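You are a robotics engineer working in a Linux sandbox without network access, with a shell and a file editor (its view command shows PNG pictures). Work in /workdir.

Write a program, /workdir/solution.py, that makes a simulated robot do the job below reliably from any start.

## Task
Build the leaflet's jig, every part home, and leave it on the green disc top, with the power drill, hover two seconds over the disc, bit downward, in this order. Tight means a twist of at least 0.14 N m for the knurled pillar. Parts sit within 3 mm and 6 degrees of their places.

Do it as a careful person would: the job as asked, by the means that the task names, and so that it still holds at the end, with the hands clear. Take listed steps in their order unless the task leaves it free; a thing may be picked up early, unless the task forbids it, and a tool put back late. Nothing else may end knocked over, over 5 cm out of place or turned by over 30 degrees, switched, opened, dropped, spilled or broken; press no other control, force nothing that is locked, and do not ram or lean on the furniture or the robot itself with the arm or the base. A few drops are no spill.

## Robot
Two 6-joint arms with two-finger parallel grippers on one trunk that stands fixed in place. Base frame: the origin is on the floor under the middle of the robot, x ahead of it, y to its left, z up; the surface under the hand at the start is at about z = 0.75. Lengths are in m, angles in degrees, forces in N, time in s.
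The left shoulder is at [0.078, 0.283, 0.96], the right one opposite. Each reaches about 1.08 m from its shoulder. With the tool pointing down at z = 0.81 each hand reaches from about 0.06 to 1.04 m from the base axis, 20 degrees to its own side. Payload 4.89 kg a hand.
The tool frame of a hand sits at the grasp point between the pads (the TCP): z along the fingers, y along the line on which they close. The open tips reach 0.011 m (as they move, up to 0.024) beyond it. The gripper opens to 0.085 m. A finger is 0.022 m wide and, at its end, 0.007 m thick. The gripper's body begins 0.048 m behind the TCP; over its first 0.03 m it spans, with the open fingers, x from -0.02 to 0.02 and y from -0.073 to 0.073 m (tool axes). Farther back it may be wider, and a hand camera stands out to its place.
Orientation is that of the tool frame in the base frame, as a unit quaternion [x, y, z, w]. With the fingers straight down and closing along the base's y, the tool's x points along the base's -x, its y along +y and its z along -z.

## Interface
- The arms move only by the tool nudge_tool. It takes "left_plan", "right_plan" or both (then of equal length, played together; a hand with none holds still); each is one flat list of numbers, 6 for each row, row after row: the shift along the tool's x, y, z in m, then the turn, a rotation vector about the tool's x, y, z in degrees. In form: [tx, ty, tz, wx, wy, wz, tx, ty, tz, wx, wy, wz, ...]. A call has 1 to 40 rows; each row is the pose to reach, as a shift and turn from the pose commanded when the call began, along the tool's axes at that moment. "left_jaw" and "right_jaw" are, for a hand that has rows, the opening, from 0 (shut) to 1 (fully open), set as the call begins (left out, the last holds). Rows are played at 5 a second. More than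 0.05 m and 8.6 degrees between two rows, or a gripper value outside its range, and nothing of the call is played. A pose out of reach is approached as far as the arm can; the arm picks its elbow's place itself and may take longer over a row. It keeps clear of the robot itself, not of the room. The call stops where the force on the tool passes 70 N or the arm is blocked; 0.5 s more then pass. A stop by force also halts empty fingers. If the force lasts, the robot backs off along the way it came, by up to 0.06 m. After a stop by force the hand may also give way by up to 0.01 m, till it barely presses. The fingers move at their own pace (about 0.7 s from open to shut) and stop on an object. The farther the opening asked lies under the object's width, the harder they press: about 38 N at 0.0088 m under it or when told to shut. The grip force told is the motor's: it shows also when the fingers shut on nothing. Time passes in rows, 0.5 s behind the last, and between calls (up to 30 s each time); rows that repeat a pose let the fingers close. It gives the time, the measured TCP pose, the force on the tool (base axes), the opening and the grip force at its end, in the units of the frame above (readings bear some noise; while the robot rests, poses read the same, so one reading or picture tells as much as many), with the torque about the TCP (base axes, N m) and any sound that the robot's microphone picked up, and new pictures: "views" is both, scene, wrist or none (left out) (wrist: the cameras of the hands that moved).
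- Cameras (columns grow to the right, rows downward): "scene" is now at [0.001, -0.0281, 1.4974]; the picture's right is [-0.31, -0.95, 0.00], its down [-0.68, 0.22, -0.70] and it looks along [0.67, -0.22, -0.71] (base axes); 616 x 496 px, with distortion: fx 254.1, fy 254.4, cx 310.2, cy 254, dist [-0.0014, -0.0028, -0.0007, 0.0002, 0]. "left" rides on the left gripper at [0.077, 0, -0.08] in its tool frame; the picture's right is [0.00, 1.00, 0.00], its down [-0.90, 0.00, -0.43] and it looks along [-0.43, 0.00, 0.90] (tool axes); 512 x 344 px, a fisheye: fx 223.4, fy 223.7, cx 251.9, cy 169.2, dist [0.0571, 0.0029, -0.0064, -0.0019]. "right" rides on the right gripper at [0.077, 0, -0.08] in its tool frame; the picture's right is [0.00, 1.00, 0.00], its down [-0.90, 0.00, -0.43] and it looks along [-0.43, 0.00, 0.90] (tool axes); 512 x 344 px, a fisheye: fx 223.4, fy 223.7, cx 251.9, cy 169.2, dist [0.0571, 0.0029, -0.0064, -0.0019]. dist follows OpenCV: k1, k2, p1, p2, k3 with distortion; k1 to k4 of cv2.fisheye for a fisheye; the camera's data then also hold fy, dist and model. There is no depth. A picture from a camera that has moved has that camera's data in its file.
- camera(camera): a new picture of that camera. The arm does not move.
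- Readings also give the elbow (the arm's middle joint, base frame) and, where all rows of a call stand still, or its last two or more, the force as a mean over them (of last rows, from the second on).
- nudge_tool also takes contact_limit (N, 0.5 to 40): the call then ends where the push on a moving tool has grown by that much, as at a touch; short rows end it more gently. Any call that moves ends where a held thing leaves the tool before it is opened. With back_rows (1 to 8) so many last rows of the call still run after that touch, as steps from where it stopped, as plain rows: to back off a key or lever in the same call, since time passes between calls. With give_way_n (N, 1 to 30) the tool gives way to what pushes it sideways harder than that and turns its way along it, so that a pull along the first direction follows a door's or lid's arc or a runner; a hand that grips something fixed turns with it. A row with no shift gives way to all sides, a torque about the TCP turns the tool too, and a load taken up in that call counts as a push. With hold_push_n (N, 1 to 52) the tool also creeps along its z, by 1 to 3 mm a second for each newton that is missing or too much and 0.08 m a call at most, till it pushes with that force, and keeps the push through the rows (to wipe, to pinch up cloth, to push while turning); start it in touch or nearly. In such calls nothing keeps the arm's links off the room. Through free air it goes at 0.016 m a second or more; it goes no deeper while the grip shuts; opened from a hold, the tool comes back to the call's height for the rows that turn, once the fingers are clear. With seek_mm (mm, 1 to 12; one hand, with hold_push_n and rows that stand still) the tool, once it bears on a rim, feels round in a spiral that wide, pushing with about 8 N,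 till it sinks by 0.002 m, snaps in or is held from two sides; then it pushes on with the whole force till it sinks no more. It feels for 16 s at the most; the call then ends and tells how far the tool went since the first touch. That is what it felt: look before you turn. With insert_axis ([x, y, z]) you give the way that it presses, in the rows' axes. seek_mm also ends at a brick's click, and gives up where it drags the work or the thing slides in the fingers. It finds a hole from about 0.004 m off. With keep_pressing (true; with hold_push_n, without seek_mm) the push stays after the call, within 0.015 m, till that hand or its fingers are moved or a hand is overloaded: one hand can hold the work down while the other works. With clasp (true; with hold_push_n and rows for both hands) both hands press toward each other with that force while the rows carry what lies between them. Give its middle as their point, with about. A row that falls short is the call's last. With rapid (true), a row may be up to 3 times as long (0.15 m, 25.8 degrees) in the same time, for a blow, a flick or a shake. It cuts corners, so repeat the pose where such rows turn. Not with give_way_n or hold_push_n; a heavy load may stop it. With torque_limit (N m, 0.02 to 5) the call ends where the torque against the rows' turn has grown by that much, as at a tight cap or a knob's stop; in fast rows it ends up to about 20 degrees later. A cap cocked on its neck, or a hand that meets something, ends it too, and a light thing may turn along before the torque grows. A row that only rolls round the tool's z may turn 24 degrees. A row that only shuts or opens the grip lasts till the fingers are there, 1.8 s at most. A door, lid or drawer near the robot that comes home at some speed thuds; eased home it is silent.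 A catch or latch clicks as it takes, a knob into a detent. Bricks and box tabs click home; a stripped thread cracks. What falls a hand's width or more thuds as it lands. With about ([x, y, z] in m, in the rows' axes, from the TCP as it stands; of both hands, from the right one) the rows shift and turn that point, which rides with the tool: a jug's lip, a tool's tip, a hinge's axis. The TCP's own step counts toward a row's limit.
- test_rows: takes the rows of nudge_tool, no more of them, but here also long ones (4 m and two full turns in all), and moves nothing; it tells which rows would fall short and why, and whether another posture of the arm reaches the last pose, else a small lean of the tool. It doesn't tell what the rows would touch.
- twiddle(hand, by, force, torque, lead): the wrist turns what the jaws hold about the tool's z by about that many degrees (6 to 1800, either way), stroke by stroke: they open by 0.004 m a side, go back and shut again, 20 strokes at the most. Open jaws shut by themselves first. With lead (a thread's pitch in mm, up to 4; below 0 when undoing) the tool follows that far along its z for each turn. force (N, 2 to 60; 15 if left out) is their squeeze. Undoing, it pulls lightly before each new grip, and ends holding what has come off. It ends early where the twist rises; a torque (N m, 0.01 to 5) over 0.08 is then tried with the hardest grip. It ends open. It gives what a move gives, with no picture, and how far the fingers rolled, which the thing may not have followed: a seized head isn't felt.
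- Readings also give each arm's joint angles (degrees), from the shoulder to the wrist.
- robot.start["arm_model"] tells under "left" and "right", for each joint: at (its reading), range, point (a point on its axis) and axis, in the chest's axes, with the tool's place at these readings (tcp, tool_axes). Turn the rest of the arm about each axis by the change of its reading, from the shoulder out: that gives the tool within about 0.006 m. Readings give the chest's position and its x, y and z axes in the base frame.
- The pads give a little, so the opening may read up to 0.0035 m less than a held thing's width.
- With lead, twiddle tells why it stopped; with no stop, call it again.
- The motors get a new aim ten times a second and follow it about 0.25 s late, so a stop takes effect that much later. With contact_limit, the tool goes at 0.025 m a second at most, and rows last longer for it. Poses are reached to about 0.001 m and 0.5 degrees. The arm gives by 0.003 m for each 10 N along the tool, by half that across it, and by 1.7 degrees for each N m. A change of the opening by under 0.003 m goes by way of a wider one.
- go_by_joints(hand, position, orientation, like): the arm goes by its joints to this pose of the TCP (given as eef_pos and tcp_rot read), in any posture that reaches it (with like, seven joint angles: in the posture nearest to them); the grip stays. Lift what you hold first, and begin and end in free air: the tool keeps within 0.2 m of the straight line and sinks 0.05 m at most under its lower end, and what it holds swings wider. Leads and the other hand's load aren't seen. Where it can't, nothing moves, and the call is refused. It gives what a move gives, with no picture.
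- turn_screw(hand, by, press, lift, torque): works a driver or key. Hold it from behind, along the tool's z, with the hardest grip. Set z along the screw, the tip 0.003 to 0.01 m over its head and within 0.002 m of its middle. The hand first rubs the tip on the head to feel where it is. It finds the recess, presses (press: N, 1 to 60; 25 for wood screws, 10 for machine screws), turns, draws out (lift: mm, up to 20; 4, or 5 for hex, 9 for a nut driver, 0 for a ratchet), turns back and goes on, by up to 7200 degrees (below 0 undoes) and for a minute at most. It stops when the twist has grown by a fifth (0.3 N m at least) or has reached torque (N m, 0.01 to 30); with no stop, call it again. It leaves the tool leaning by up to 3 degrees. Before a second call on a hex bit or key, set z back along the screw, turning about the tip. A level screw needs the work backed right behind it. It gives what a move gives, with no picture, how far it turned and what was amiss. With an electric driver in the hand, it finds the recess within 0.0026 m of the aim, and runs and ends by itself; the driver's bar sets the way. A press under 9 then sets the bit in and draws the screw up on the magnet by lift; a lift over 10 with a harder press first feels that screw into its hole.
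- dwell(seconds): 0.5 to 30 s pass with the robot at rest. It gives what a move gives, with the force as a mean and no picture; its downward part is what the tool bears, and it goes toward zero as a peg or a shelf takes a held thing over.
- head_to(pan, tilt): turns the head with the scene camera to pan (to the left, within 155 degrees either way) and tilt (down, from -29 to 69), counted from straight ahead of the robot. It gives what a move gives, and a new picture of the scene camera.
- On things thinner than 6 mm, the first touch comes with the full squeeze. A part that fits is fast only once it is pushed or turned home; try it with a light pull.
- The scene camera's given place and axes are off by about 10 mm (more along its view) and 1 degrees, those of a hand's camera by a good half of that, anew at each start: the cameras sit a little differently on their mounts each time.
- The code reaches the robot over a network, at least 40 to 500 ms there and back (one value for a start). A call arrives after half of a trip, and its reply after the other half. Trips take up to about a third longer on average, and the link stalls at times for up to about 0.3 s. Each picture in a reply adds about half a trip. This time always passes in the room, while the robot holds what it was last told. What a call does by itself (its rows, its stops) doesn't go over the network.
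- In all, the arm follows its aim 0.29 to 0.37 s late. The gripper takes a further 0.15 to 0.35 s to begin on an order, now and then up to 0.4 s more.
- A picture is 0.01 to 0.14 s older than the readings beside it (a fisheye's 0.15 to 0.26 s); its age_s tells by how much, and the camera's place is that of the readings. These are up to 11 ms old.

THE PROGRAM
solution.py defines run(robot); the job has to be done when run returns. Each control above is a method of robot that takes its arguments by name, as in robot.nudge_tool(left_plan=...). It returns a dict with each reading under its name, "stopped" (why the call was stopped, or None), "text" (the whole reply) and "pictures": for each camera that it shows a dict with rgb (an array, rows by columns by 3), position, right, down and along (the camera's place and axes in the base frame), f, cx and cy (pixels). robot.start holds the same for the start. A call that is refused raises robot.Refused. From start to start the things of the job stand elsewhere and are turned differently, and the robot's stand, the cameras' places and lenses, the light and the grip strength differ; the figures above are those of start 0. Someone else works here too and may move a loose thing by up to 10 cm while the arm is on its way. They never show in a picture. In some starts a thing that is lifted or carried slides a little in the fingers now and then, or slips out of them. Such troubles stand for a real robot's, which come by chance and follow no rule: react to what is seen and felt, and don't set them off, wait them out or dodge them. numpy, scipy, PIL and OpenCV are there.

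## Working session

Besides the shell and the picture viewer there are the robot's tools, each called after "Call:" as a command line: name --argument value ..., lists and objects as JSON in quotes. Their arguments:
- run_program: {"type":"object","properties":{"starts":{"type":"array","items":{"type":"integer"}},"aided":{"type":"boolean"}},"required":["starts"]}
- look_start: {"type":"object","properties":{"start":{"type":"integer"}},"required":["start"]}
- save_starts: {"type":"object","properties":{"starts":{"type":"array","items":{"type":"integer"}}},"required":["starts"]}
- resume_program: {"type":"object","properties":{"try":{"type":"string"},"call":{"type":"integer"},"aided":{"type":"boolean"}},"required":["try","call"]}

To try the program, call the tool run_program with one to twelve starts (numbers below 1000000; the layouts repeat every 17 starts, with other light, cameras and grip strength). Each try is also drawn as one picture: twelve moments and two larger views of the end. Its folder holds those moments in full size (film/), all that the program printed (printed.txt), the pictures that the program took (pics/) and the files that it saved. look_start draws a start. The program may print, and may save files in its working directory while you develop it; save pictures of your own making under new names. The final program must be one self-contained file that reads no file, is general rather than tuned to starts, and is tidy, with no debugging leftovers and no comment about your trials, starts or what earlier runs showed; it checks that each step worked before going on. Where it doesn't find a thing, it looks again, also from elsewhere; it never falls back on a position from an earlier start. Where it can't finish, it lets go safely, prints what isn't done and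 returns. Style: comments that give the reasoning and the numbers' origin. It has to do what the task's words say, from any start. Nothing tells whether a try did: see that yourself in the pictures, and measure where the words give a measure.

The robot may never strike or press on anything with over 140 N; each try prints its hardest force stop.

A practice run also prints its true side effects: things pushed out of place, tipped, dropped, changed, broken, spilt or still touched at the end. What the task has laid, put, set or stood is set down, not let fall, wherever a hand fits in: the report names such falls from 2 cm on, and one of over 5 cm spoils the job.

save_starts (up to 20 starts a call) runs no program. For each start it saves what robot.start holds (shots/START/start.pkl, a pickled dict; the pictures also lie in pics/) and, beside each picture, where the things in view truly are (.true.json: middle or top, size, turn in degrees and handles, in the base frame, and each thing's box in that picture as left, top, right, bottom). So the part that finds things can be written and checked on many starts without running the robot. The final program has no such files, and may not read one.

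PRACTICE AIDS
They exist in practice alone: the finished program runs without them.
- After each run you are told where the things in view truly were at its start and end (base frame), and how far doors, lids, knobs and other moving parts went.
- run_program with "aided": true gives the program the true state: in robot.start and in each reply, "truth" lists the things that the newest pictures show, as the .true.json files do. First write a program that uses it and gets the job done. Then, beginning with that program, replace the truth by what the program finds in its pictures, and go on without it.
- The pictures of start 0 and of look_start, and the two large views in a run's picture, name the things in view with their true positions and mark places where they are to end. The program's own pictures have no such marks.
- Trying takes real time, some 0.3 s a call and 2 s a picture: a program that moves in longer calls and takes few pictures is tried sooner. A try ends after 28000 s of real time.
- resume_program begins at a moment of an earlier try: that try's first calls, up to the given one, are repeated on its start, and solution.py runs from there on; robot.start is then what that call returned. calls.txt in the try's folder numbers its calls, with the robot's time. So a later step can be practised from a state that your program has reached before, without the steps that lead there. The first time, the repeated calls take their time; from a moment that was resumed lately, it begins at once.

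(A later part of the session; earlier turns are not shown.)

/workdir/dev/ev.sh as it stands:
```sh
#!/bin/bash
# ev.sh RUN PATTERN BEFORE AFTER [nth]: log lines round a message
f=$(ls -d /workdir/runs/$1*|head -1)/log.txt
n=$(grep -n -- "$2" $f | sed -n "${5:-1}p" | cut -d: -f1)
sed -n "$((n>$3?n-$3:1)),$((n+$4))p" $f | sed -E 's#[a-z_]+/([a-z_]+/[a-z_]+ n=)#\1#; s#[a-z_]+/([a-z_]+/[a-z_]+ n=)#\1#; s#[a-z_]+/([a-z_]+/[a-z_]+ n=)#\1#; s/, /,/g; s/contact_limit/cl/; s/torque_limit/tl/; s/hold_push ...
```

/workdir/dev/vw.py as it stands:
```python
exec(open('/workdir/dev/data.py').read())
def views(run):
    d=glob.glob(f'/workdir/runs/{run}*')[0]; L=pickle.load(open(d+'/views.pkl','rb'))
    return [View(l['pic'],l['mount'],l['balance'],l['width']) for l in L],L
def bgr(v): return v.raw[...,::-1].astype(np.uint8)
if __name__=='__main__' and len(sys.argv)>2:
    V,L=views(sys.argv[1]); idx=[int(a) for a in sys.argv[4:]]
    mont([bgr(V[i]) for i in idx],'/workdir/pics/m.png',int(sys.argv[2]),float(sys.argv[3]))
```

Call:
run_program --starts '[1,4,5,0]' --aided true

```text
start 1: the program ran to its end; ended at 627 s after 289 calls; force stops 0; side effects: none; picture: runs/018_start1/film.png
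truly, at the start (base frame, m): green disc top top [0.822, -0.344, 0.997], turned 1.0 degrees; jig base middle [0.815, 0.26, 0.777], turned -90.0 degrees; jig bridge middle [0.732, 0.26, 0.776], turned -90.0 degrees; knurled pillar middle [0.542, 0.134, 0.771], turned -170.0 degrees; drill bush middle [0.544, 0.301, 0.762], turned 20.0 degrees; knurled pillar middle [0.538, 0.374, 0.771], turned 143.0 degrees; drill bush middle [0.655, 0.165, 0.77], turned 0.0 degrees; power drill middle [0.978, 0.063, 0.888], turned 176.0 degrees; round green disc middle [0.823, -0.344, 0.888], turned 1.0 degrees
truly, at the end (base frame, m): green disc top top [0.822, -0.344, 0.997], turned 1.0 degrees; jig base middle [0.836, -0.43, 1.004], turned 5.0 degrees; jig bridge middle [0.837, -0.43, 1.032], turned 5.0 degrees; knurled pillar middle [0.775, -0.435, 1.022], turned -45.0 degrees; drill bush middle [0.858, -0.428, 1.038], turned 27.0 degrees; knurled pillar middle [0.898, -0.424, 1.022], turned -81.0 degrees; drill bush middle [0.815, -0.432, 1.038], turned 6.0 degrees; power drill middle [0.979, 0.063, 0.888], turned 176.0 degrees; round green disc middle [0.823, -0.344, 0.888], turned 1.0 degrees
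truly, parts that move: drill chuck turns from 0 (shut) to 360 (open) degrees: 0 at the start, 0 to 0 on the way, 0 at the end; drill torque collar turns from 0 (shut) to 240 (open) degrees: 240 at the start, 240 to 240 on the way, 240 at the end; drill speed switch slides from 0 (shut) to 12 (open) mm: 0 at the start, 0 to 0 on the way, 0 at the end; drill trigger slides from 0 (shut) to 9 (open) mm: -0 at the start, -0 to -0 on the way, -0 at the end; battery release button turns from 0 (shut) to 12 (open) degrees: -0 at the start, -0 to -0 on the way, -0 at the end; drill direction switch slides from -5 (shut) to 5 (open) mm: 5 at the start, 5 to 5 on the way, 5 at the end

start 4: the program ran to its end; ended at 814 s after 362 calls; force stops 0; side effects: none; picture: runs/018_start4/film.png
truly, at the start (base frame, m): green disc top top [0.811, -0.526, 0.997], turned -2.0 degrees; jig base middle [0.815, 0.11, 0.777], turned -90.0 degrees; jig bridge middle [0.732, 0.11, 0.776], turned -90.0 degrees; knurled pillar middle [0.616, -0.095, 0.771], turned -62.0 degrees; drill bush middle [0.585, 0.076, 0.762], turned -20.0 degrees; knurled pillar middle [0.536, 0.203, 0.771], turned 114.0 degrees; drill bush middle [0.655, 0.015, 0.77], turned 0.0 degrees; power drill middle [0.968, -0.051, 0.888], turned 165.0 degrees; round green disc middle [0.812, -0.526, 0.888], turned -2.0 degrees
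truly, at the end (base frame, m): green disc top top [0.811, -0.526, 0.997], turned -2.0 degrees; jig base middle [0.799, -0.622, 1.004], turned -9.0 degrees; jig bridge middle [0.799, -0.623, 1.032], turned -9.0 degrees; knurled pillar middle [0.738, -0.613, 1.022], turned 59.0 degrees; drill bush middle [0.82, -0.626, 1.038], turned -30.0 degrees; knurled pillar middle [0.86, -0.632, 1.022], turned -151.0 degrees; drill bush middle [0.777, -0.619, 1.038], turned -8.0 degrees; power drill middle [0.964, -0.051, 0.888], turned 164.0 degrees; round green disc middle [0.812, -0.526, 0.888], turned -2.0 degrees
truly, parts that move: drill chuck turns from 0 (shut) to 360 (open) degrees: 0 at the start, 0 to 0 on the way, -0 at the end; drill torque collar turns from 0 (shut) to 240 (open) degrees: 240 at the start, 240 to 240 on the way, 240 at the end; drill trigger slides from 0 (shut) to 9 (open) mm: -0 at the start, -0 to -0 on the way, -0 at the end; battery release button turns from 0 (shut) to 12 (open) degrees: -0 at the start, -0 to -0 on the way, -0 at the end; drill speed switch slides from 0 (shut) to 12 (open) mm: 0 at the start, 0 to 0 on the way, 0 at the end; drill direction switch slides from -5 (shut) to 5 (open) mm: 5 at the start, 5 to 5 on the way, 5 at the end
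fit pillar: the pillar did not find its hole
fit pillar: the pillar did not find its hole
fit pillar: the pillar did not find its hole

start 5: the program ran to its end; ended at 822 s after 428 calls; force stops 0; side effects: power drill on the floor; power drill/cap on the floor; picture: runs/018_start5/film.png
truly, at the start (base frame, m): green disc top top [0.878, -0.462, 0.997], turned 2.0 degrees; jig base middle [0.865, 0.21, 0.777], turned -90.0 degrees; jig bridge middle [0.782, 0.21, 0.776], turned -90.0 degrees; knurled pillar middle [0.596, 0.313, 0.771], turned 152.0 degrees; drill bush middle [0.636, 0.18, 0.762], turned -162.0 degrees; knurled pillar middle [0.705, 0.245, 0.78], turned 0.0 degrees; drill bush middle [0.71, 0.033, 0.762], turned 155.0 degrees; power drill middle [1.03, -0.005, 0.888], turned 148.0 degrees; round green disc middle [0.878, -0.462, 0.888], turned 2.0 degrees
truly, at the end (base frame, m): green disc top top [0.878, -0.462, 0.997], turned 2.0 degrees; jig base middle [0.874, -0.559, 1.004], turned -3.0 degrees; jig bridge middle [0.874, -0.558, 1.032], turned -4.0 degrees; drill bush middle [0.896, -0.56, 1.038], turned -162.0 degrees; knurled pillar middle [0.812, -0.555, 1.022], turned 129.0 degrees; drill bush middle [0.852, -0.557, 1.038], turned -163.0 degrees; round green disc middle [0.878, -0.462, 0.888], turned 2.0 degrees
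truly, parts that move: drill chuck turns from 0 (shut) to 360 (open) degrees: 0 at the start, 0 to 0 on the way, -0 at the end; drill torque collar turns from 0 (shut) to 240 (open) degrees: 240 at the start, 240 to 240 on the way, 240 at the end; drill speed switch slides from 0 (shut) to 12 (open) mm: 0 at the start, 0 to 0 on the way, 0 at the end; drill trigger slides from 0 (shut) to 9 (open) mm: -0 at the start, -0 to -0 on the way, -0 at the end; battery release button turns from 0 (shut) to 12 (open) degrees: -0 at the start, -0 to -0 on the way, -0 at the end; drill direction switch slides from -5 (shut) to 5 (open) mm: 5 at the start, 5 to 5 on the way, 5 at the end
fit pillar: the base slipped out of the fingers
fit pillar: the pillar 2 shifted in the fingers
fit pillar: the pillar did not find its hole
jig to disc: the base shifted in the fingers
hover drill: the drill is not in sight
hover drill: the drill is not in sight
hover drill: the drill is not in sight
hover drill: the drill is not in sight
hover drill: the drill is not in sight
hover drill: the drill is not in sight
return drill: the drill is not in sight
return drill: the drill is not in sight
return drill: the drill is not in sight
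return drill: the drill is not in sight
return drill: the drill is not in sight
return drill: the drill is not in sight
Not done: hover drill, return drill

start 0: the program ran to its end; ended at 663 s after 305 calls; force stops 0; side effects: none; picture: runs/018_start0/film.png
truly, at the start (base frame, m): green disc top top [0.735, -0.425, 0.997], turned -1.0 degrees; jig base middle [0.715, 0.26, 0.777], turned -90.0 degrees; jig bridge middle [0.632, 0.26, 0.776], turned -90.0 degrees; knurled pillar middle [0.555, 0.355, 0.78], turned 0.0 degrees; drill bush middle [0.521, 0.032, 0.762], turned 64.0 degrees; knurled pillar middle [0.463, 0.342, 0.771], turned 148.0 degrees; drill bush middle [0.448, 0.207, 0.762], turned -125.0 degrees; power drill middle [0.861, 0.141, 0.888], turned 173.0 degrees; round green disc middle [0.736, -0.425, 0.888], turned -1.0 degrees
truly, at the end (base frame, m): green disc top top [0.735, -0.425, 0.997], turned -1.0 degrees; jig base middle [0.752, -0.511, 1.004], turned -1.0 degrees; jig bridge middle [0.753, -0.511, 1.032], turned 0.0 degrees; knurled pillar middle [0.69, -0.51, 1.022], turned 129.0 degrees; drill bush middle [0.775, -0.511, 1.038], turned 67.0 degrees; drill bush middle [0.731, -0.511, 1.038], turned -113.0 degrees; power drill middle [0.862, 0.141, 0.888], turned 172.0 degrees; round green disc middle [0.736, -0.425, 0.888], turned -1.0 degrees
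truly, parts that move: drill chuck turns from 0 (shut) to 360 (open) degrees: 0 at the start, 0 to 0 on the way, 0 at the end; drill torque collar turns from 0 (shut) to 240 (open) degrees: 240 at the start, 240 to 240 on the way, 240 at the end; drill speed switch slides from 0 (shut) to 12 (open) mm: 0 at the start, 0 to 0 on the way, 0 at the end; drill trigger slides from 0 (shut) to 9 (open) mm: -0 at the start, -0 to -0 on the way, -0 at the end; battery release button turns from 0 (shut) to 12 (open) degrees: -0 at the start, -0 to -0 on the way, -0 at the end; drill direction switch slides from -5 (shut) to 5 (open) mm: 5 at the start, 5 to 5 on the way, 5 at the end
fit bridge: the fingers met something on the way to the bridge
fit bridge: the bridge shifted in the fingers
drawing back: the bridge slipped out of the fingers
```

```bash
cd /workdir && W=220 dev/ev.sh 018_start5 "==== hover_drill" 0 50
```

```text
==== hover_drill () t=624.1
628.2 r travel/go n=12  p=[0.4196,-0.5196,1.1995] yaw=-0.2 lean=0.2 F=[1.5,0.2,-1.5] T=[0.03,0.02,0.02] w=0.0764 g=0.0 
632.6 l travel/go n=17  p=[0.8833,0.0233,1.0399] yaw=-10.7 lean=35.0 F=[0.6,-0.2,-0.2] T=[-0.05,-0.02,-0.02] w=0.0756 g=0.1 
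view 66
spot_drill None 
spot_drill None 
634.9 l travel/go n=7  p=[0.9434,0.1196,1.0396] yaw=-54.8 lean=35.4 F=[-0.1,-0.4,0.0] T=[-0.01,0.02,-0.01] w=0.0756 g=0.1 
view 67
spot_drill [1.0322,-0.0064,0.75] 146.7 
639.9 l travel/go n=20 0.085 p=[0.9701,0.056,1.0358] yaw=-269.2 lean=37.8 F=[0.2,0.0,0.6] T=[-0.03,0.01,-0.02] w=0.0854 g=0.1 
642.6 l travel/go n=10 0.085 p=[0.9814,0.0276,1.0341] yaw=-213.3 lean=40.2 F=[-0.2,0.6,-0.7] T=[0.02,0.0,-0.04] w=0.0854 g=0.0 
view 68
shows_mark True 
644.1 l take_drill/go n=3  p=[0.9897,0.0228,0.998] yaw=-213.3 lean=40.2 F=[0.4,-0.5,-0.6] T=[-0.01,0.0,-0.02] w=0.0854 g=0.1 
647.6 l feel/go n=14 {'cl': 6} p=[0.9978,0.0167,0.961] yaw=-213.3 lean=40.2 F=[-0.2,-0.8,-0.8] T=[0.02,0.01,0.0] w=0.0854 g=0.1 
649.5 l grasp/rest n=3 0.0 p=[0.9973,0.0156,0.9611] yaw=-213.2 lean=40.2 F=[-0.8,-1.5,-0.2] T=[0.02,-0.03,-0.03] w=0.0585 g=33.4 
652.8 l take_drill/go n=8  p=[0.9979,0.0168,0.9991] yaw=-213.2 lean=40.2 F=[-0.2,0.1,-17.0] T=[0.12,0.23,-0.03] w=0.0585 g=33.6 
654.1 l take_drill/rest n=3  p=[0.998,0.0168,0.9992] yaw=-213.2 lean=40.2 F=[0.1,-0.1,-17.3] T=[0.16,0.18,-0.01] w=0.0585 g=34.0 
659.5 l carry_drill/go n=22  p=[0.7279,0.2796,0.9979] yaw=-218.2 lean=40.0 F=[-0.1,0.3,-16.5] T=[0.14,0.13,-0.01] w=0.0585 g=33.4 
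660.6 l set_down/go n=2  p=[0.7279,0.2789,0.9955] yaw=-218.2 lean=40.1 F=[0.9,1.0,-17.1] T=[0.09,0.09,0.02] w=0.0585 g=32.6 
662.5 l feel/go n=10 {'cl': 16} p=[0.7274,0.2797,0.9899] yaw=-218.4 lean=40.5 F=[0.3,-1.0,-13.0] T=[0.03,-0.11,0.0] w=0.0585 g=33.6 ["row 6: touch
664.2 l let_go/rest n=3 0.085 p=[0.7281,0.2787,0.9902] yaw=-218.4 lean=40.1 F=[-1.3,-0.9,-2.4] T=[-0.06,0.02,-0.03] w=0.0854 g=0.7 
666.8 l carry_drill/go n=5  p=[0.7143,0.2898,1.0622] yaw=-218.1 lean=39.7 F=[0.2,0.7,-0.4] T=[0.01,0.01,0.05] w=0.0854 g=0.1 ['heard: thud,thud,thud']
671.6 l travel/go n=20  p=[0.6614,0.2863,1.0876] yaw=3.0 lean=22.2 F=[0.4,-0.1,-0.5] T=[0.02,0.04,0.0] w=0.0854 g=0.0 
673.1 l travel/go n=4  p=[0.6528,0.2846,1.0924] yaw=-15.9 lean=19.6 F=[-0.1,0.6,-0.8] T=[0.0,0.01,0.0] w=0.0854 g=0.0 
view 69
TRUE power drill [-0.537,0.7,0.033] yaw 68.0 tilt 87
TRUE jig board [0.838,0.24,0.76] yaw -107.0 tilt 0
spot_drill None 
spot_drill None 
675.4 l travel/go n=7  p=[0.7042,0.3518,1.0931] yaw=-59.8 lean=19.5 F=[-1.1,0.1,0.4] T=[0.04,0.01,-0.03] w=0.0854 g=0.1 
view 70
spot_drill None 
spot_drill None 
677.3 l travel/go n=5  p=[0.7563,0.3878,1.1138] yaw=-87.8 lean=19.7 F=[0.0,-0.7,0.2] T=[0.03,-0.02,0.02] w=0.0854 g=0.0 
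view 71
spot_drill None 
spot_drill None 
680.8 l travel/go n=13  p=[0.6296,0.237,1.1137] yaw=7.4 lean=19.8 F=[-0.4,0.5,0.5] T=[0.02,-0.01,0.0] w=0.0854 g=0.1 
view 72
spot_drill None 
spot_drill None 
683.2 l travel/go n=7  p=[0.5888,0.388,1.2001] yaw=-37.7 lean=19.7 F=[0.4,-0.3,-0.7] T=[0.0,0.05,-0.01] w=0.0854 g=0.1 
view 73
spot_drill None 
spot_drill None 
spot_drill None 
spot_drill None 
!!!! hover drill: the drill is not in sight
685.6 l travel/go n=5  p=[0.6532,0.2849,1.093] yaw=-15.6 lean=19.8 F=[0.5,-0.1,-0.2] T=[0.0,0.0,0.0] w=0.0854 g=0.1 
view 74
```

View /workdir/runs/018_start5/film.png

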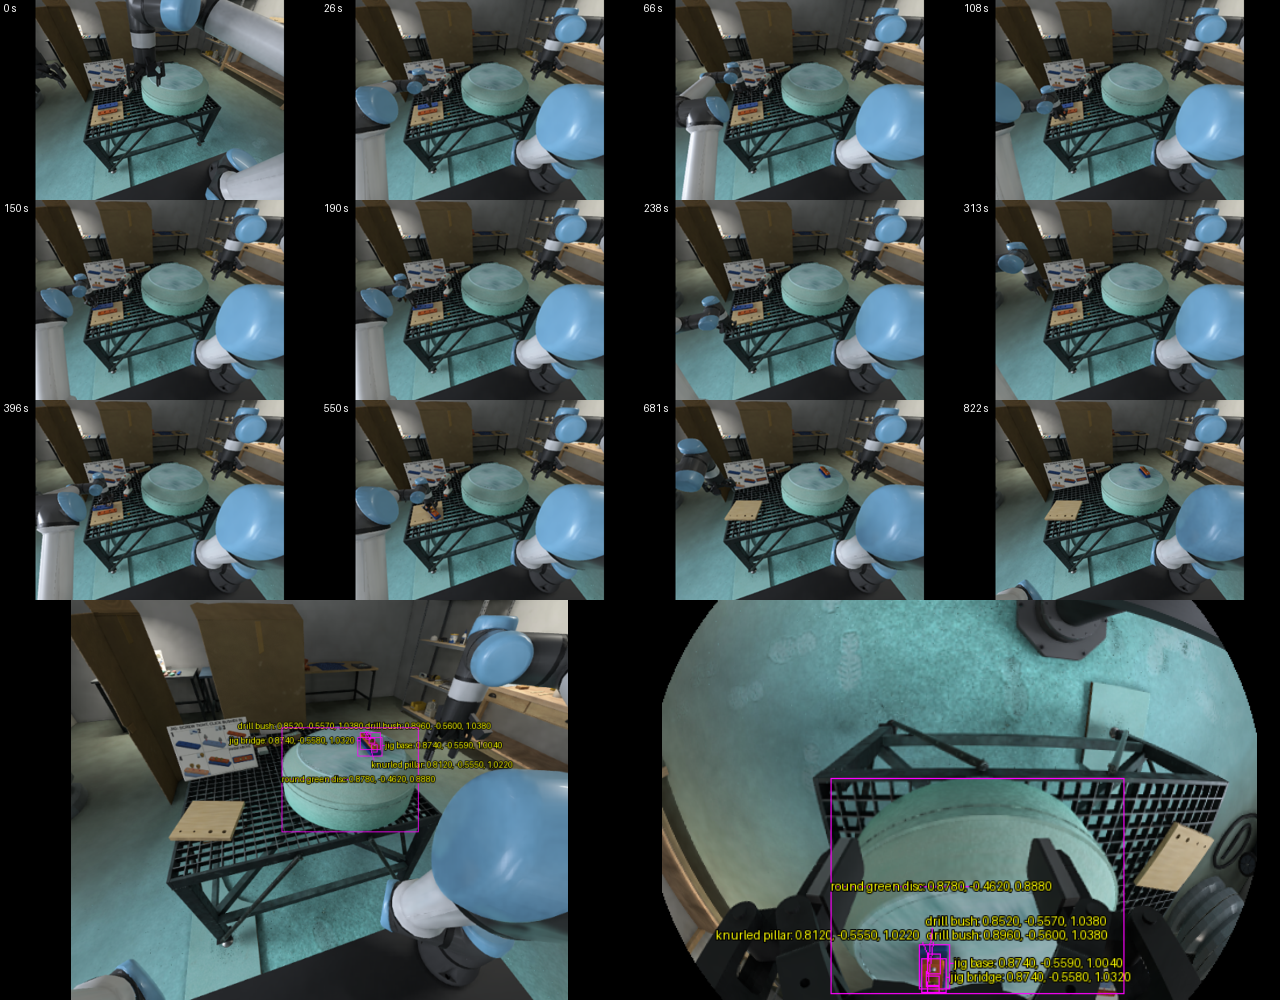

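```bash
cd /workdir && grep -nE "TRUE (jig board|power)|====|!!!!|spot_board" runs/018_start5/log.txt | head -40 | cut -c1-150; python3 dev/vw.py 018_start5 3 1.0 62 63 64 66 67 69
```

```text
1:==== survey () t=0.0
11:        TRUE power drill [1.03, -0.005, 0.888] yaw 148.0 tilt 180
18:        TRUE jig board [0.79, 0.21, 0.76] yaw -90.0 tilt 0
29:      spot_board [0.7914, 0.2101, 0.77] 0.0 
46:==== fit_pillar (0,) t=50.9
60:!!!! fit pillar: the base slipped out of the fingers
125:==== fit_pillar (3,) t=202.4
147:!!!! fit pillar: the pillar 2 shifted in the fingers
188:!!!! fit pillar: the pillar did not find its hole
201:        TRUE jig board [0.791, 0.213, 0.76] yaw -90.0 tilt 0
261:        TRUE jig board [0.792, 0.213, 0.76] yaw -90.0 tilt 0
265:==== fit_bridge () t=425.5
287:==== fit_bush (1,) t=453.2
323:==== fit_bush (2,) t=491.9
356:==== jig_to_disc () t=529.6
368:!!!! jig to disc: the base shifted in the fingers
383:        TRUE jig board [0.839, 0.239, 0.76] yaw -107.0 tilt 0
406:        TRUE jig board [0.838, 0.239, 0.76] yaw -107.0 tilt 0
430:==== hover_drill () t=624.1
456:        TRUE power drill [-0.537, 0.7, 0.033] yaw 68.0 tilt 87
457:        TRUE jig board [0.838, 0.24, 0.76] yaw -107.0 tilt 0
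478:!!!! hover drill: the drill is not in sight
501:!!!! hover drill: the drill is not in sight
524:!!!! hover drill: the drill is not in sight
547:!!!! hover drill: the drill is not in sight
570:!!!! hover drill: the drill is not in sight
593:!!!! hover drill: the drill is not in sight
594:==== return_drill () t=745.2
617:!!!! return drill: the drill is not in sight
640:!!!! return drill: the drill is not in sight
663:!!!! return drill: the drill is not in sight
686:!!!! return drill: the drill is not in sight
709:!!!! return drill: the drill is not in sight
732:!!!! return drill: the drill is not in sight
733:==== clear_hands () t=819.5
735:!!!! Not done: hover drill, return drill
```

View /workdir/pics/m.png

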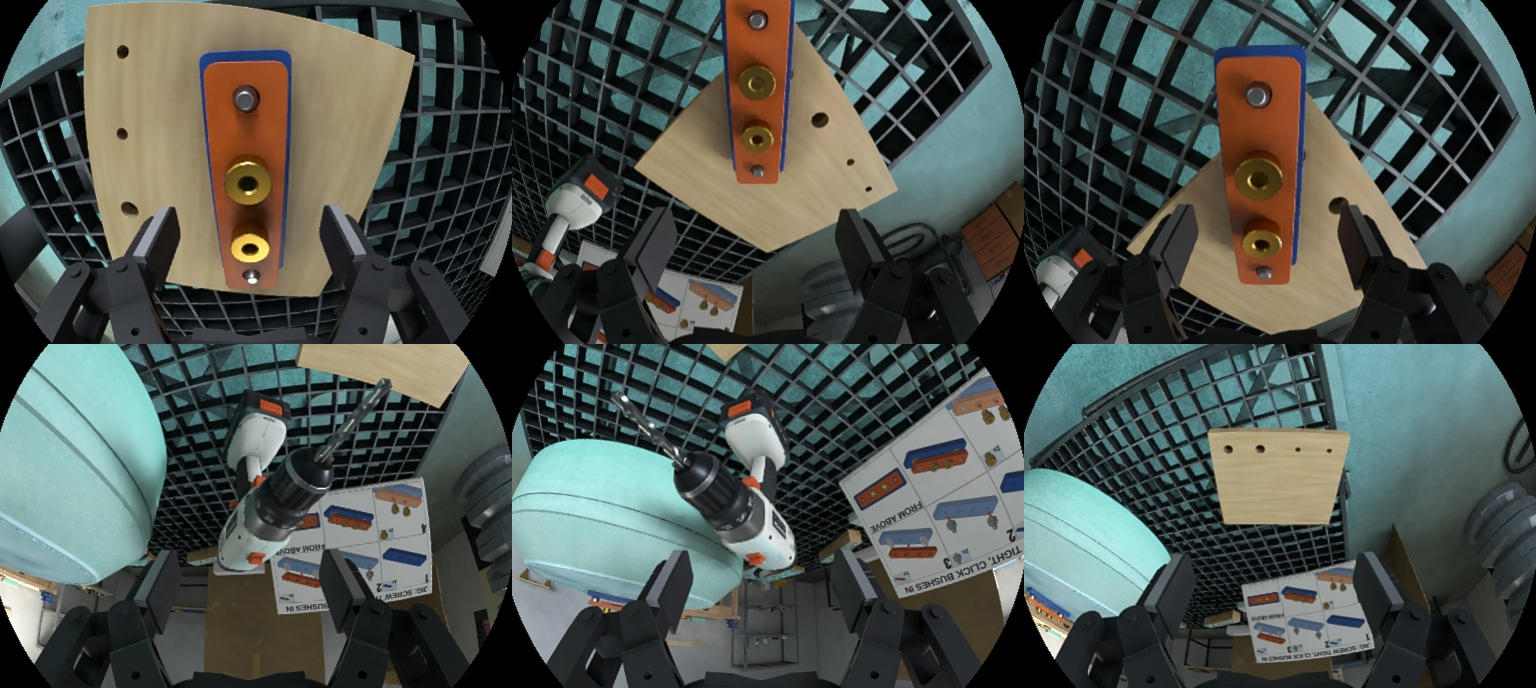

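```bash
cd /workdir && W=200 dev/ev.sh 018_start5 "==== jig_to_disc" 0 74
```

```text
==== jig_to_disc () t=529.6
533.6 l travel/go n=14  p=[0.8509,0.2079,0.8944] yaw=-98.4 lean=0.1 F=[0.2,-0.4,0.1] T=[0.03,0.02,0.0] w=0.0365 g=0.0 
view 59
match_plate [0.8589,0.2552,0.811] -98.5 [0.58,0.33,0.31,0.59]
535.2 l travel/go n=3 0.076 p=[0.8587,0.2564,0.8383] yaw=-98.3 lean=0.1 F=[0.1,-0.1,-0.1] T=[-0.02,0.03,-0.01] w=0.0765 g=0.0 
view 60
match_plate [0.8589,0.2542,0.811] -98.4 [0.38,0.17,0.27]
536.6 l take_plate/go n=2  p=[0.8583,0.2554,0.8188] yaw=-98.3 lean=0.2 F=[0.3,0.8,0.0] T=[0.01,-0.02,-0.01] w=0.0765 g=0.0 
539.5 l feel/go n=11 {'cl': 6} p=[0.8584,0.2551,0.7894] yaw=-98.3 lean=0.2 F=[0.1,0.0,0.5] T=[0.04,-0.02,0.0] w=0.0765 g=0.0 
541.4 l grasp/rest n=3 0.0 p=[0.8585,0.2546,0.7903] yaw=-98.3 lean=0.2 F=[0.2,0.2,1.7] T=[-0.15,0.13,-0.1] w=0.0541 g=34.0 
542.7 l take_plate/go n=3  p=[0.8585,0.2553,0.8143] yaw=-98.3 lean=0.2 F=[-0.1,-0.6,-7.3] T=[0.02,-0.01,0.01] w=0.0541 g=33.4 
549.6 l travel/go n=26  p=[0.7528,0.1594,0.8173] yaw=31.6 lean=0.0 F=[0.8,0.0,3.5] T=[-0.08,-0.1,-0.38] w=0.0408 g=32.5 
!!!! jig to disc: the base shifted in the fingers
554.0 l put_back/go n=18  p=[0.8204,0.2211,0.8163] yaw=-51.1 lean=0.3 F=[-2.6,-2.0,3.1] T=[0.05,0.05,0.25] w=0.0402 g=29.3 
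556.9 l put_back/go n=11  p=[0.8587,0.2538,0.8158] yaw=-97.9 lean=0.5 F=[-2.3,-3.4,3.6] T=[0.07,0.0,0.34] w=0.0402 g=30.1 
558.0 l set_down/go n=2  p=[0.8587,0.2538,0.8158] yaw=-97.9 lean=0.4 F=[-7.6,-3.4,21.6] T=[-0.06,0.2,0.37] w=0.0402 g=30.2 
559.2 l feel/go n=14 {'cl': 6} p=[0.8588,0.2539,0.8149] yaw=-97.9 lean=0.2 F=[-1.3,-1.1,2.1] T=[0.25,0.0,0.32] w=0.0402 g=29.9 ["row 3: touch
561.1 l let_go/rest n=3 0.076 p=[0.8589,0.2546,0.8149] yaw=-98.3 lean=0.2 F=[-0.1,-0.5,0.1] T=[-0.03,-0.03,-0.03] w=0.0773 g=0.3 
562.6 l withdraw/go n=4  p=[0.859,0.2547,0.8544] yaw=-98.8 lean=0.2 F=[-0.8,0.3,-1.0] T=[-0.01,-0.01,0.0] w=0.0773 g=0.0 
564.1 l travel/go n=3  p=[0.8517,0.2084,0.8983] yaw=-99.2 lean=0.3 F=[0.1,1.1,0.4] T=[0.0,0.01,0.0] w=0.0773 g=0.0 
view 61
TRUE jig base [0.858,0.248,0.777] yaw -96.0 tilt 0
TRUE jig bridge [0.858,0.248,0.804] yaw -97.0 tilt 0
TRUE knurled pillar [0.851,0.186,0.794] yaw -176.0 tilt 0
TRUE drill bush [0.855,0.226,0.81] yaw 105.0 tilt 0
TRUE knurled pillar [0.865,0.31,0.794] yaw 36.0 tilt 0
TRUE drill bush [0.861,0.27,0.81] yaw 104.0 tilt 0
TRUE jig board [0.839,0.239,0.76] yaw -107.0 tilt 0
match_plate [0.8579,0.2505,0.811] -97.0 [0.56,0.3,0.29,0.57]
566.3 l travel/go n=3 0.076 p=[0.8587,0.2514,0.841] yaw=-97.7 lean=0.3 F=[0.1,0.5,0.5] T=[-0.02,0.01,0.01] w=0.0758 g=0.0 
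view 62
match_plate [0.8576,0.2498,0.811] -97.1 [0.39,0.2,0.28,0.32]
567.7 l take_plate/go n=2  p=[0.8578,0.2504,0.821] yaw=-97.7 lean=0.3 F=[-0.6,-0.1,0.1] T=[-0.02,-0.01,-0.04] w=0.0758 g=0.0 
570.6 l feel/go n=11 {'cl': 6} p=[0.8573,0.2507,0.7913] yaw=-97.7 lean=0.3 F=[0.8,-0.6,0.4] T=[0.03,-0.03,0.01] w=0.0758 g=0.1 
572.4 l grasp/rest n=3 0.0 p=[0.8577,0.2504,0.7919] yaw=-97.3 lean=0.2 F=[0.4,-0.1,0.3] T=[-0.01,0.09,0.11] w=0.0542 g=33.7 
573.7 l take_plate/go n=3  p=[0.8579,0.2512,0.8159] yaw=-97.5 lean=0.3 F=[0.7,-1.0,-7.3] T=[0.01,-0.01,-0.03] w=0.0542 g=33.0 
579.8 l travel/go n=26  p=[0.7505,0.1613,0.8167] yaw=31.6 lean=0.4 F=[0.7,0.1,-6.3] T=[-0.01,0.02,0.02] w=0.0542 g=33.0 
580.9 l set_down/go n=2  p=[0.7509,0.1616,0.8069] yaw=31.6 lean=0.4 F=[0.2,1.2,-8.5] T=[0.02,0.02,0.0] w=0.0542 g=33.1 
583.2 l feel/go n=11 {'cl': 6} p=[0.7508,0.1609,0.7921] yaw=31.6 lean=0.3 F=[-0.1,0.7,-6.0] T=[-0.11,-0.01,-0.01] w=0.0542 g=33.5 ["row 8: touch
584.9 l let_go/rest n=3 0.076 p=[0.7508,0.1609,0.7921] yaw=31.6 lean=0.3 F=[-0.2,0.2,-1.0] T=[-0.01,0.01,0.01] w=0.0756 g=0.0 
586.4 l move_base/go n=4  p=[0.7508,0.1609,0.8415] yaw=31.6 lean=0.3 F=[0.8,0.9,0.2] T=[0.0,0.02,-0.01] w=0.0756 g=0.1 
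590.2 l travel/go n=15  p=[0.4212,0.5211,1.1986] yaw=-0.0 lean=0.3 F=[-0.1,0.6,0.1] T=[-0.02,0.0,0.01] w=0.0756 g=0.1 
595.2 r travel/go n=20  p=[0.7689,0.1723,0.9086] yaw=32.2 lean=14.8 F=[-0.1,-0.5,-0.6] T=[-0.03,0.02,0.02] w=0.0851 g=0.2 
view 63
TRUE jig base [0.753,0.162,0.777] yaw 32.0 tilt 0
TRUE jig bridge [0.753,0.162,0.804] yaw 32.0 tilt 0
TRUE knurled pillar [0.805,0.195,0.794] yaw -47.0 tilt 0
TRUE drill bush [0.771,0.174,0.81] yaw -126.0 tilt 0
TRUE knurled pillar [0.701,0.129,0.794] yaw 165.0 tilt 0
TRUE drill bush [0.734,0.151,0.81] yaw -127.0 tilt 0
TRUE jig board [0.838,0.239,0.76] yaw -107.0 tilt 0
match_plate [0.7496,0.162,0.811] 31.5 [0.6,0.33,0.29,0.6]
596.9 r travel/go n=3 0.076 p=[0.7486,0.1642,0.8419] yaw=31.6 lean=0.4 F=[-0.5,-0.7,0.7] T=[0.01,-0.04,-0.01] w=0.0765 g=0.1 
view 64
match_plate [0.75,0.1622,0.811] 31.5 [0.46,0.24,0.28,0.4]
598.5 r take_plate/go n=3  p=[0.748,0.1635,0.8228] yaw=31.6 lean=0.3 F=[0.7,0.0,0.2] T=[0.0,0.01,0.02] w=0.0765 g=0.1 
601.6 r feel/go n=12 {'cl': 6} p=[0.7486,0.1627,0.7916] yaw=31.6 lean=0.3 F=[0.1,0.1,-0.1] T=[0.02,-0.03,0.03] w=0.0765 g=0.0 
604.0 r grasp/rest n=3 0.0 p=[0.7483,0.1619,0.7922] yaw=31.7 lean=0.2 F=[1.3,-1.0,0.7] T=[-0.17,0.19,0.06] w=0.0542 g=33.9 
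605.3 r take_plate/go n=3  p=[0.7495,0.1621,0.8159] yaw=31.6 lean=0.2 F=[0.5,-0.7,-7.6] T=[0.0,0.05,0.01] w=0.0542 g=33.9 
611.7 r travel/go n=26  p=[0.6712,-0.2737,1.0417] yaw=9.2 lean=0.3 F=[0.3,0.0,-8.4] T=[0.01,-0.01,0.03] w=0.0542 g=33.5 
615.7 r travel/go n=16  p=[0.8715,-0.5572,1.0409] yaw=-3.6 lean=0.1 F=[0.3,0.4,-8.1] T=[0.01,0.02,-0.02] w=0.0542 g=33.7 
616.8 r set_down/go n=2  p=[0.8699,-0.558,1.0327] yaw=-3.6 lean=0.1 F=[-0.3,0.1,-7.9] T=[-0.02,-0.01,-0.03] w=0.0542 g=33.6 
618.9 r feel/go n=10 {'cl': 6} p=[0.8706,-0.5583,1.02] yaw=-3.6 lean=0.0 F=[-0.7,-0.3,-7.2] T=[-0.01,0.01,0.0] w=0.0542 g=33.5 ["row 8: touch
621.2 r let_go/rest n=3 0.076 p=[0.8706,-0.5583,1.02] yaw=-3.6 lean=0.0 F=[-0.2,0.1,-1.0] T=[0.0,-0.02,-0.02] w=0.0764 g=0.1 
622.7 r move_base/go n=4  p=[0.8702,-0.5592,1.0688] yaw=-3.6 lean=0.0 F=[-0.5,1.0,0.0] T=[0.0,0.0,0.0] w=0.0764 g=0.0 
624.1 r travel/go n=3  p=[0.8929,-0.5609,1.1355] yaw=-3.9 lean=14.8 F=[0.5,0.2,0.4] T=[0.01,0.02,-0.03] w=0.0764 g=0.0 
view 65
TRUE jig base [0.874,-0.559,1.004] yaw -3.0 tilt 0
TRUE jig bridge [0.874,-0.558,1.032] yaw -4.0 tilt 0
TRUE knurled pillar [0.936,-0.562,1.022] yaw -83.0 tilt 0
TRUE drill bush [0.896,-0.56,1.038] yaw -162.0 tilt 0
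TRUE knurled pillar [0.812,-0.555,1.022] yaw 129.0 tilt 0
TRUE drill bush [0.852,-0.557,1.038] yaw -163.0 tilt 0
match_plate [0.8725,-0.5565,1.038] -4.0 [0.59,0.34,0.31,0.59]
==== hover_drill () t=624.1
```

```bash
cd /workdir && for r in 018_start1 018_start4 018_start0 017_start1 017_start4 017_start5 017_start0; do echo == $r; grep -nE "TRUE (jig board|leaflet)" runs/$r/log.txt | cut -c1-90 | head -8; done; W=200 dev/ev.sh 018_start4 "did not find its hole" 32 3
```

```text
== 018_start1
18:        TRUE jig board [0.74, 0.26, 0.76] yaw -90.0 tilt 0
101:        TRUE leaflet [1.262, 0.257, 0.883] yaw -90.0 tilt 0
136:        TRUE jig board [0.741, 0.261, 0.76] yaw -90.0 tilt 0
== 018_start4
18:        TRUE jig board [0.74, 0.11, 0.76] yaw -90.0 tilt 0
50:        TRUE leaflet [1.298, 0.099, 0.883] yaw -93.0 tilt 0
240:        TRUE jig board [0.742, 0.113, 0.76] yaw -90.0 tilt 0
452:        TRUE jig board [0.742, 0.112, 0.76] yaw -90.0 tilt 0
== 018_start0
18:        TRUE jig board [0.64, 0.26, 0.76] yaw -90.0 tilt 0
293:        TRUE leaflet [1.127, 0.166, 0.883] yaw -93.0 tilt 0
== 017_start1
18:        TRUE jig board [0.74, 0.26, 0.76] yaw -90.0 tilt 0
158:        TRUE jig board [0.742, 0.263, 0.76] yaw -90.0 tilt 0
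327:        TRUE jig board [0.743, 0.263, 0.76] yaw -90.0 tilt 0
355:        TRUE jig board [0.743, 0.262, 0.76] yaw -90.0 tilt 0
363:        TRUE leaflet [1.262, 0.257, 0.883] yaw -90.0 tilt 0
== 017_start4
18:        TRUE jig board [0.74, 0.11, 0.76] yaw -90.0 tilt 0
115:        TRUE jig board [0.741, 0.111, 0.76] yaw -90.0 tilt 0
== 017_start5
18:        TRUE jig board [0.79, 0.21, 0.76] yaw -90.0 tilt 0
== 017_start0
18:        TRUE jig board [0.64, 0.26, 0.76] yaw -90.0 tilt 0
197.9 l travel/go n=6  p=[0.8235,0.1551,0.8839] yaw=0.7 lean=25.1 F=[0.4,0.0,-0.6] T=[-0.02,0.02,0.06] w=0.0396 g=0.0 
view 18
TRUE jig base [0.814,0.153,0.777] yaw -93.0 tilt 0
TRUE knurled pillar [0.817,0.215,0.794] yaw -25.0 tilt 0
TRUE knurled pillar [0.536,0.203,0.771] yaw 114.0 tilt 0
match_plate [0.8148,0.1535,0.784] -92.7 [0.54,0.16,0.21,0.54]
score height_over_seat 0.21
height_over_seat -0.5 
==== fit_pillar (3,) t=197.9
201.0 l travel/go n=6  p=[0.6111,0.2094,0.867] yaw=0.6 lean=0.2 F=[-0.7,-0.8,0.1] T=[0.0,-0.01,-0.01] w=0.0396 g=0.0 
view 19
203.4 l travel/go n=7  p=[0.527,0.2152,0.8436] yaw=-44.5 lean=0.4 F=[-0.3,0.5,0.5] T=[-0.03,-0.03,0.01] w=0.0396 g=0.0 
view 20
fit_part [0.5369,0.2035,0.7712] tilt 0 az 0 [0.33,0.28] 
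209.4 l travel/go n=7 0.046 p=[0.5364,0.2023,0.8396] yaw=0.6 lean=0.0 F=[0.4,-0.7,-0.2] T=[0.01,0.01,-0.01] w=0.0453 g=0.0 
view 21
score approach_part 0.24
210.9 l approach_part/go n=2  p=[0.5366,0.2031,0.8197] yaw=0.6 lean=0.0 F=[-0.8,-0.4,-0.5] T=[0.0,0.0,-0.01] w=0.0453 g=0.1 
214.1 l feel/go n=12 {'cl': 6} p=[0.5369,0.2021,0.7892] yaw=0.6 lean=0.0 F=[-0.4,-0.5,-0.1] T=[-0.02,0.01,0.01] w=0.0453 g=0.0 
215.9 l grasp/rest n=3 0.0 p=[0.537,0.2021,0.7892] yaw=0.6 lean=0.0 F=[0.1,-0.3,-0.1] T=[-0.04,-0.04,0.03] w=0.0251 g=32.6 
217.5 l take_part/go n=4  p=[0.5371,0.2032,0.8393] yaw=0.6 lean=0.0 F=[-0.6,-0.3,-0.9] T=[0.02,0.01,0.0] w=0.0251 g=32.9 
221.6 l travel/go n=14  p=[0.8621,0.1573,0.8735] yaw=0.3 lean=0.3 F=[0.8,1.0,-0.5] T=[0.0,0.01,0.0] w=0.0251 g=32.8 
view 22
TRUE knurled pillar [0.861,0.157,0.855] yaw 114.0 tilt 1
match_plate [0.8148,0.153,0.784] -92.9 [0.83,0.39,0.4,0.83]
223.7 l travel/go n=3  p=[0.8117,0.092,0.8709] yaw=0.3 lean=0.2 F=[-0.5,0.7,-0.3] T=[0.02,0.0,0.0] w=0.0251 g=33.1 
view 23
TRUE knurled pillar [0.81,0.092,0.852] yaw 114.0 tilt 1
match_plate [0.8144,0.1527,0.784] -92.8 [0.54,0.21,0.22,0.54]
225.7 l enter/go n=4  p=[0.8121,0.0913,0.8307] yaw=0.3 lean=0.2 F=[-0.2,0.0,-1.4] T=[-0.02,-0.04,0.03] w=0.0251 g=33.3 
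227.3 l feel/go n=12 {'cl': 4} p=[0.812,0.0917,0.8228] yaw=0.3 lean=0.3 F=[-0.5,-0.5,0.7] T=[-0.04,-0.03,0.03] w=0.0251 g=32.9 ["row 5: touch
230.7 l enter/rest n=4 {'push': 6,'seek_mm': 4} p=[0.8119,0.0917,0.8176] yaw=0.3 lean=0.3 F=[-0.9,-0.3,3.7] T=[-0.09,-0.02,0.01] w=0.0251 g=32.5 ['the left tool went since the first touch: [-0.0001,0.
!!!! fit pillar: the pillar did not find its hole
235.2 l put_back/go n=18  p=[0.5766,0.1989,0.9394] yaw=0.5 lean=0.1 F=[-0.7,0.0,-0.6] T=[-0.03,-0.02,-0.03] w=0.0251 g=32.7 
237.6 l put_back/go n=8  p=[0.5361,0.2029,0.8069] yaw=0.0 lean=0.1 F=[0.8,0.5,-0.6] T=[-0.02,0.02,0.0] w=0.0251 g=32.4 
238.7 l set_down/go n=2  p=[0.5365,0.2039,0.8045] yaw=0.0 lean=0.1 F=[0.7,-0.5,-0.9] T=[-0.03,0.0,-0.01] w=0.0251 g=32.0 
```

```bash
cd /workdir && W=210 dev/ev.sh 018_start5 "base slipped" 6 14; echo ......; W=210 dev/ev.sh 018_start5 "pillar 2 shifted" 6 8; echo ......; W=210 dev/ev.sh 018_start0 "fingers met" 12 32
```

```text
71.6 l take_plate/go n=2  p=[0.8648,0.2114,0.821] yaw=-90.1 lean=0.1 F=[0.6,0.0,-0.5] T=[0.0,-0.02,-0.04] w=0.0765 g=0.0 
74.5 l feel/go n=11 {'cl': 6} p=[0.8644,0.2117,0.7912] yaw=-90.1 lean=0.1 F=[0.1,-0.1,-0.3] T=[-0.04,0.0,0.0] w=0.0765 g=0.1 
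76.4 l grasp/rest n=3 0.0 p=[0.8645,0.2118,0.7915] yaw=-90.1 lean=0.2 F=[0.0,0.0,0.2] T=[-0.42,-0.09,-0.1] w=0.0541 g=33.2 
77.8 l take_plate/go n=3  p=[0.8646,0.2128,0.816] yaw=-90.1 lean=0.2 F=[0.0,-0.6,-3.2] T=[0.01,-0.01,0.0] w=0.0541 g=34.3 
80.0 l travel/go n=3  p=[0.8663,0.2556,0.8166] yaw=-90.1 lean=0.2 F=[0.6,-1.0,0.7] T=[0.02,-0.01,0.0] w=0.0001 g=27.2 ['row 3: the held thing left the tool
82.3 l let_go/rest n=3 0.076 p=[0.8663,0.2555,0.8165] yaw=-90.1 lean=0.2 F=[0.1,-0.1,-0.1] T=[0.0,0.0,-0.01] w=0.0769 g=0.1 
!!!! fit pillar: the base slipped out of the fingers
86.4 l travel/go n=13  p=[0.7241,0.2895,1.0546] yaw=-0.1 lean=0.4 F=[-0.1,0.4,0.4] T=[0.03,0.03,-0.01] w=0.0769 g=0.1 
view 13
TRUE jig base [0.867,0.252,0.777] yaw -90.0 tilt 0
88.5 l travel/go n=5  p=[0.7228,0.1297,1.0543] yaw=-0.2 lean=0.1 F=[0.5,-0.4,0.0] T=[0.02,-0.01,0.0] w=0.0769 g=0.1 
view 14
90.4 l travel/go n=5  p=[0.7234,-0.011,1.0534] yaw=-0.2 lean=0.2 F=[-1.4,0.1,-0.2] T=[-0.01,-0.03,0.02] w=0.0769 g=0.0 
view 15
spot_parts [[0.705,0.249],[0.597,0.315],[0.941,0.145],[0.939,0.192]] 
spot_parts [[0.708,0.037],[0.636,0.18]] 
94.3 l travel/go n=9  p=[0.7824,0.2496,0.867] yaw=-0.2 lean=0.1 F=[-1.2,1.0,0.5] T=[0.02,0.02,0.0] w=0.0769 g=0.1 
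view 16
96.6 l travel/go n=7  p=[0.7002,0.2548,0.8445] yaw=-45.2 lean=0.3 F=[-1.0,0.3,0.8] T=[0.03,0.0,0.01] w=0.0769 g=0.1 
view 17
fit_part [0.7046,0.2464,0.7779] tilt 0 az 0 [0.49,0.28] 
......
match_plate [0.8636,0.2546,0.784] -95.5 [0.84,0.42,0.39,0.84]
227.6 l travel/go n=5  p=[0.8584,0.1943,0.8709] yaw=30.6 lean=0.2 F=[-0.1,-0.3,-0.8] T=[-0.01,-0.01,-0.01] w=0.0248 g=33.8 
view 26
TRUE knurled pillar [0.859,0.195,0.855] yaw -178.0 tilt 1
match_plate [0.8637,0.2548,0.784] -95.7 [0.36,0.14,0.09,0.37]
229.4 l enter/go n=4  p=[0.859,0.1933,0.8324] yaw=30.6 lean=0.2 F=[0.2,-0.8,3.9] T=[-0.04,0.03,0.01] w=0.0121 g=33.5 
!!!! fit pillar: the pillar 2 shifted in the fingers
233.7 l put_back/go n=18  p=[0.7128,0.2913,0.9395] yaw=0.7 lean=0.0 F=[-1.0,-0.3,-0.6] T=[-0.01,0.01,-0.01] w=0.0119 g=33.8 
236.5 l put_back/go n=10  p=[0.5961,0.3136,0.8036] yaw=0.7 lean=0.0 F=[0.1,0.4,-0.4] T=[-0.02,0.01,0.02] w=0.0119 g=34.1 
237.6 l set_down/go n=2  p=[0.5959,0.3136,0.8036] yaw=0.7 lean=0.2 F=[1.6,-1.1,5.4] T=[-0.02,-0.03,0.01] w=0.0119 g=34.0 
238.6 l feel/go n=11 {'cl': 3} p=[0.596,0.3136,0.8036] yaw=0.7 lean=0.0 F=[0.4,-0.3,0.8] T=[0.01,-0.01,0.01] w=0.0119 g=34.0 ["row 2: touch
240.5 l let_go/rest n=3 0.045 p=[0.596,0.3136,0.8037] yaw=0.7 lean=0.0 F=[0.2,0.1,0.1] T=[0.0,0.03,-0.01] w=0.046 g=0.0 
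242.1 l withdraw/go n=4  p=[0.5955,0.3134,0.8435] yaw=0.7 lean=0.0 F=[-0.3,-0.4,0.2] T=[0.0,0.03,-0.01] w=0.046 g=0.1 
245.1 l travel/go n=7  p=[0.7236,0.2908,1.0546] yaw=-0.2 lean=0.0 F=[-0.9,0.3,-0.6] T=[-0.02,-0.01,0.0] w=0.046 g=0.1 
view 27
......
match_plate [0.6997,0.3186,0.784] -96.6 [0.64,0.32,0.39,0.64]
score height_over_seat 0.28
height_over_seat 1.5 
==== fit_bridge () t=289.9
292.2 l travel/go n=5  p=[0.6779,0.26,0.869] yaw=0.3 lean=0.2 F=[0.1,0.2,0.0] T=[0.01,0.03,0.03] w=0.0402 g=0.1 
view 25
match_plate [0.6312,0.2594,0.782] -90.1 [0.87,0.39,0.36,0.86]
296.0 l travel/go n=13 0.062 p=[0.6307,0.259,0.8437] yaw=-90.0 lean=0.1 F=[-0.6,-0.4,0.1] T=[-0.02,0.0,0.01] w=0.0623 g=0.0 
view 26
match_plate [0.6316,0.2591,0.782] -90.1 [0.78,0.34,0.33,0.78]
297.5 l take_plate/go n=2  p=[0.631,0.259,0.8238] yaw=-89.9 lean=0.3 F=[0.8,0.5,0.7] T=[0.01,0.02,-0.01] w=0.0623 g=0.0 
300.2 l feel/go n=11 {'cl': 6} p=[0.6319,0.2591,0.8019] yaw=-89.9 lean=0.2 F=[-0.3,0.4,1.5] T=[-0.05,-0.04,-0.01] w=0.0623 g=0.1 ["row 10: touch
!!!! fit bridge: the fingers met something on the way to the bridge
301.8 l withdraw/go n=4  p=[0.6313,0.2581,0.8413] yaw=-89.9 lean=0.1 F=[1.1,0.0,-1.0] T=[-0.03,0.02,0.0] w=0.0623 g=0.1 
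303.2 l withdraw/go n=3  p=[0.6312,0.2571,0.8815] yaw=-89.9 lean=0.1 F=[-0.1,-0.2,-0.2] T=[0.0,-0.02,0.02] w=0.0623 g=0.0 
306.6 l travel/go n=13  p=[0.6783,0.2597,0.8697] yaw=0.2 lean=0.4 F=[0.1,-0.4,-0.4] T=[-0.02,0.02,0.0] w=0.0623 g=0.1 
view 27
TRUE jig bridge [0.567,0.257,0.776] yaw -91.0 tilt 0
match_plate [0.5653,0.2568,0.782] -90.7 [0.0,0.0,0.0,0.49]
311.4 l travel/go n=17  p=[0.5655,0.2094,0.8679] yaw=-90.2 lean=0.3 F=[0.3,0.2,-0.2] T=[-0.02,0.0,-0.02] w=0.0623 g=0.1 
view 28
match_plate [0.566,0.2565,0.782] -90.6 [0.84,0.35,0.36,0.84]
313.2 l travel/go n=3 0.062 p=[0.5662,0.2568,0.8437] yaw=-90.6 lean=0.2 F=[-0.1,-0.6,-0.1] T=[0.02,-0.01,-0.02] w=0.0623 g=0.1 
view 29
match_plate [0.5659,0.2567,0.782] -90.6 [0.79,0.33,0.34,0.79]
314.8 l take_plate/go n=2  p=[0.5653,0.257,0.8243] yaw=-90.6 lean=0.2 F=[-0.2,-0.1,0.5] T=[-0.03,-0.06,0.0] w=0.0623 g=0.1 
318.0 l feel/go n=12 {'cl': 6} p=[0.5663,0.257,0.7935] yaw=-90.6 lean=0.2 F=[0.2,-0.3,0.1] T=[0.02,-0.02,0.02] w=0.0623 g=0.1 
319.9 l grasp/rest n=3 0.0 p=[0.5663,0.2569,0.7936] yaw=-90.6 lean=0.3 F=[-0.3,0.1,0.3] T=[-0.05,0.01,0.0] w=0.0398 g=37.7 
321.3 l take_plate/go n=3  p=[0.5662,0.2558,0.8189] yaw=-90.6 lean=0.3 F=[-0.5,-0.6,-2.0] T=[-0.03,-0.01,0.01] w=0.0398 g=37.7 
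322.7 l fit_bridge/go n=2  p=[0.5663,0.2555,0.859] yaw=-90.6 lean=0.5 F=[-0.1,-0.7,0.3] T=[0.04,-0.04,0.01] w=0.0299 g=0.0 
!!!! fit bridge: the bridge shifted in the fingers
323.5 l put_back/go n=5  p=[0.5664,0.2555,0.8588] yaw=-90.6 lean=0.6 F=[-0.1,-0.4,0.4] T=[-0.01,-0.02,-0.01] w=0.0 g=29.9 ['row 1: the held thing left the tool
325.7 l let_go/rest n=3 0.062 p=[0.5664,0.2555,0.8588] yaw=-90.6 lean=0.6 F=[-0.1,-0.2,0.2] T=[0.03,-0.04,0.01] w=0.0632 g=0.0 
!!!! drawing back: the bridge slipped out of the fingers
327.1 l travel/go n=3  p=[0.5671,0.2077,0.8699] yaw=-90.6 lean=0.3 F=[0.4,0.6,0.3] T=[-0.04,-0.04,-0.03] w=0.0632 g=0.0 
view 30
TRUE jig bridge [0.565,0.255,0.776] yaw -91.0 tilt 0
match_plate [0.5646,0.2549,0.782] -90.7 [0.86,0.36,0.36,0.86]
328.9 l travel/go n=3 0.062 p=[0.5658,0.2552,0.8437] yaw=-90.6 lean=0.1 F=[1.0,-0.4,0.5] T=[0.03,-0.02,-0.01] w=0.0625 g=0.0 
view 31
match_plate [0.5645,0.2548,0.782] -90.7 [0.76,0.34,0.36,0.76]
330.4 l take_plate/go n=2  p=[0.5648,0.2552,0.8237] yaw=-90.6 lean=0.2 F=[-0.2,0.0,-0.5] T=[-0.01,0.03,0.01] w=0.0625 g=0.2 
333.4 l feel/go n=11 {'cl': 6} p=[0.5644,0.2549,0.7938] yaw=-90.6 lean=0.3 F=[-0.6,0.5,0.3] T=[0.0,-0.03,-0.03] w=0.0625 g=0.1 
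335.4 l grasp/rest n=3 0.0 p=[0.5644,0.2549,0.794] yaw=-90.6 lean=0.2 F=[-0.4,0.2,1.6] T=[0.03,0.02,0.0] w=0.0399 g=37.8 
336.8 l take_plate/go n=3  p=[0.564,0.2549,0.8185] yaw=-90.6 lean=0.1 F=[-0.3,-0.2,-2.5] T=[-0.01,0.02,0.04] w=0.0399 g=37.6 
```

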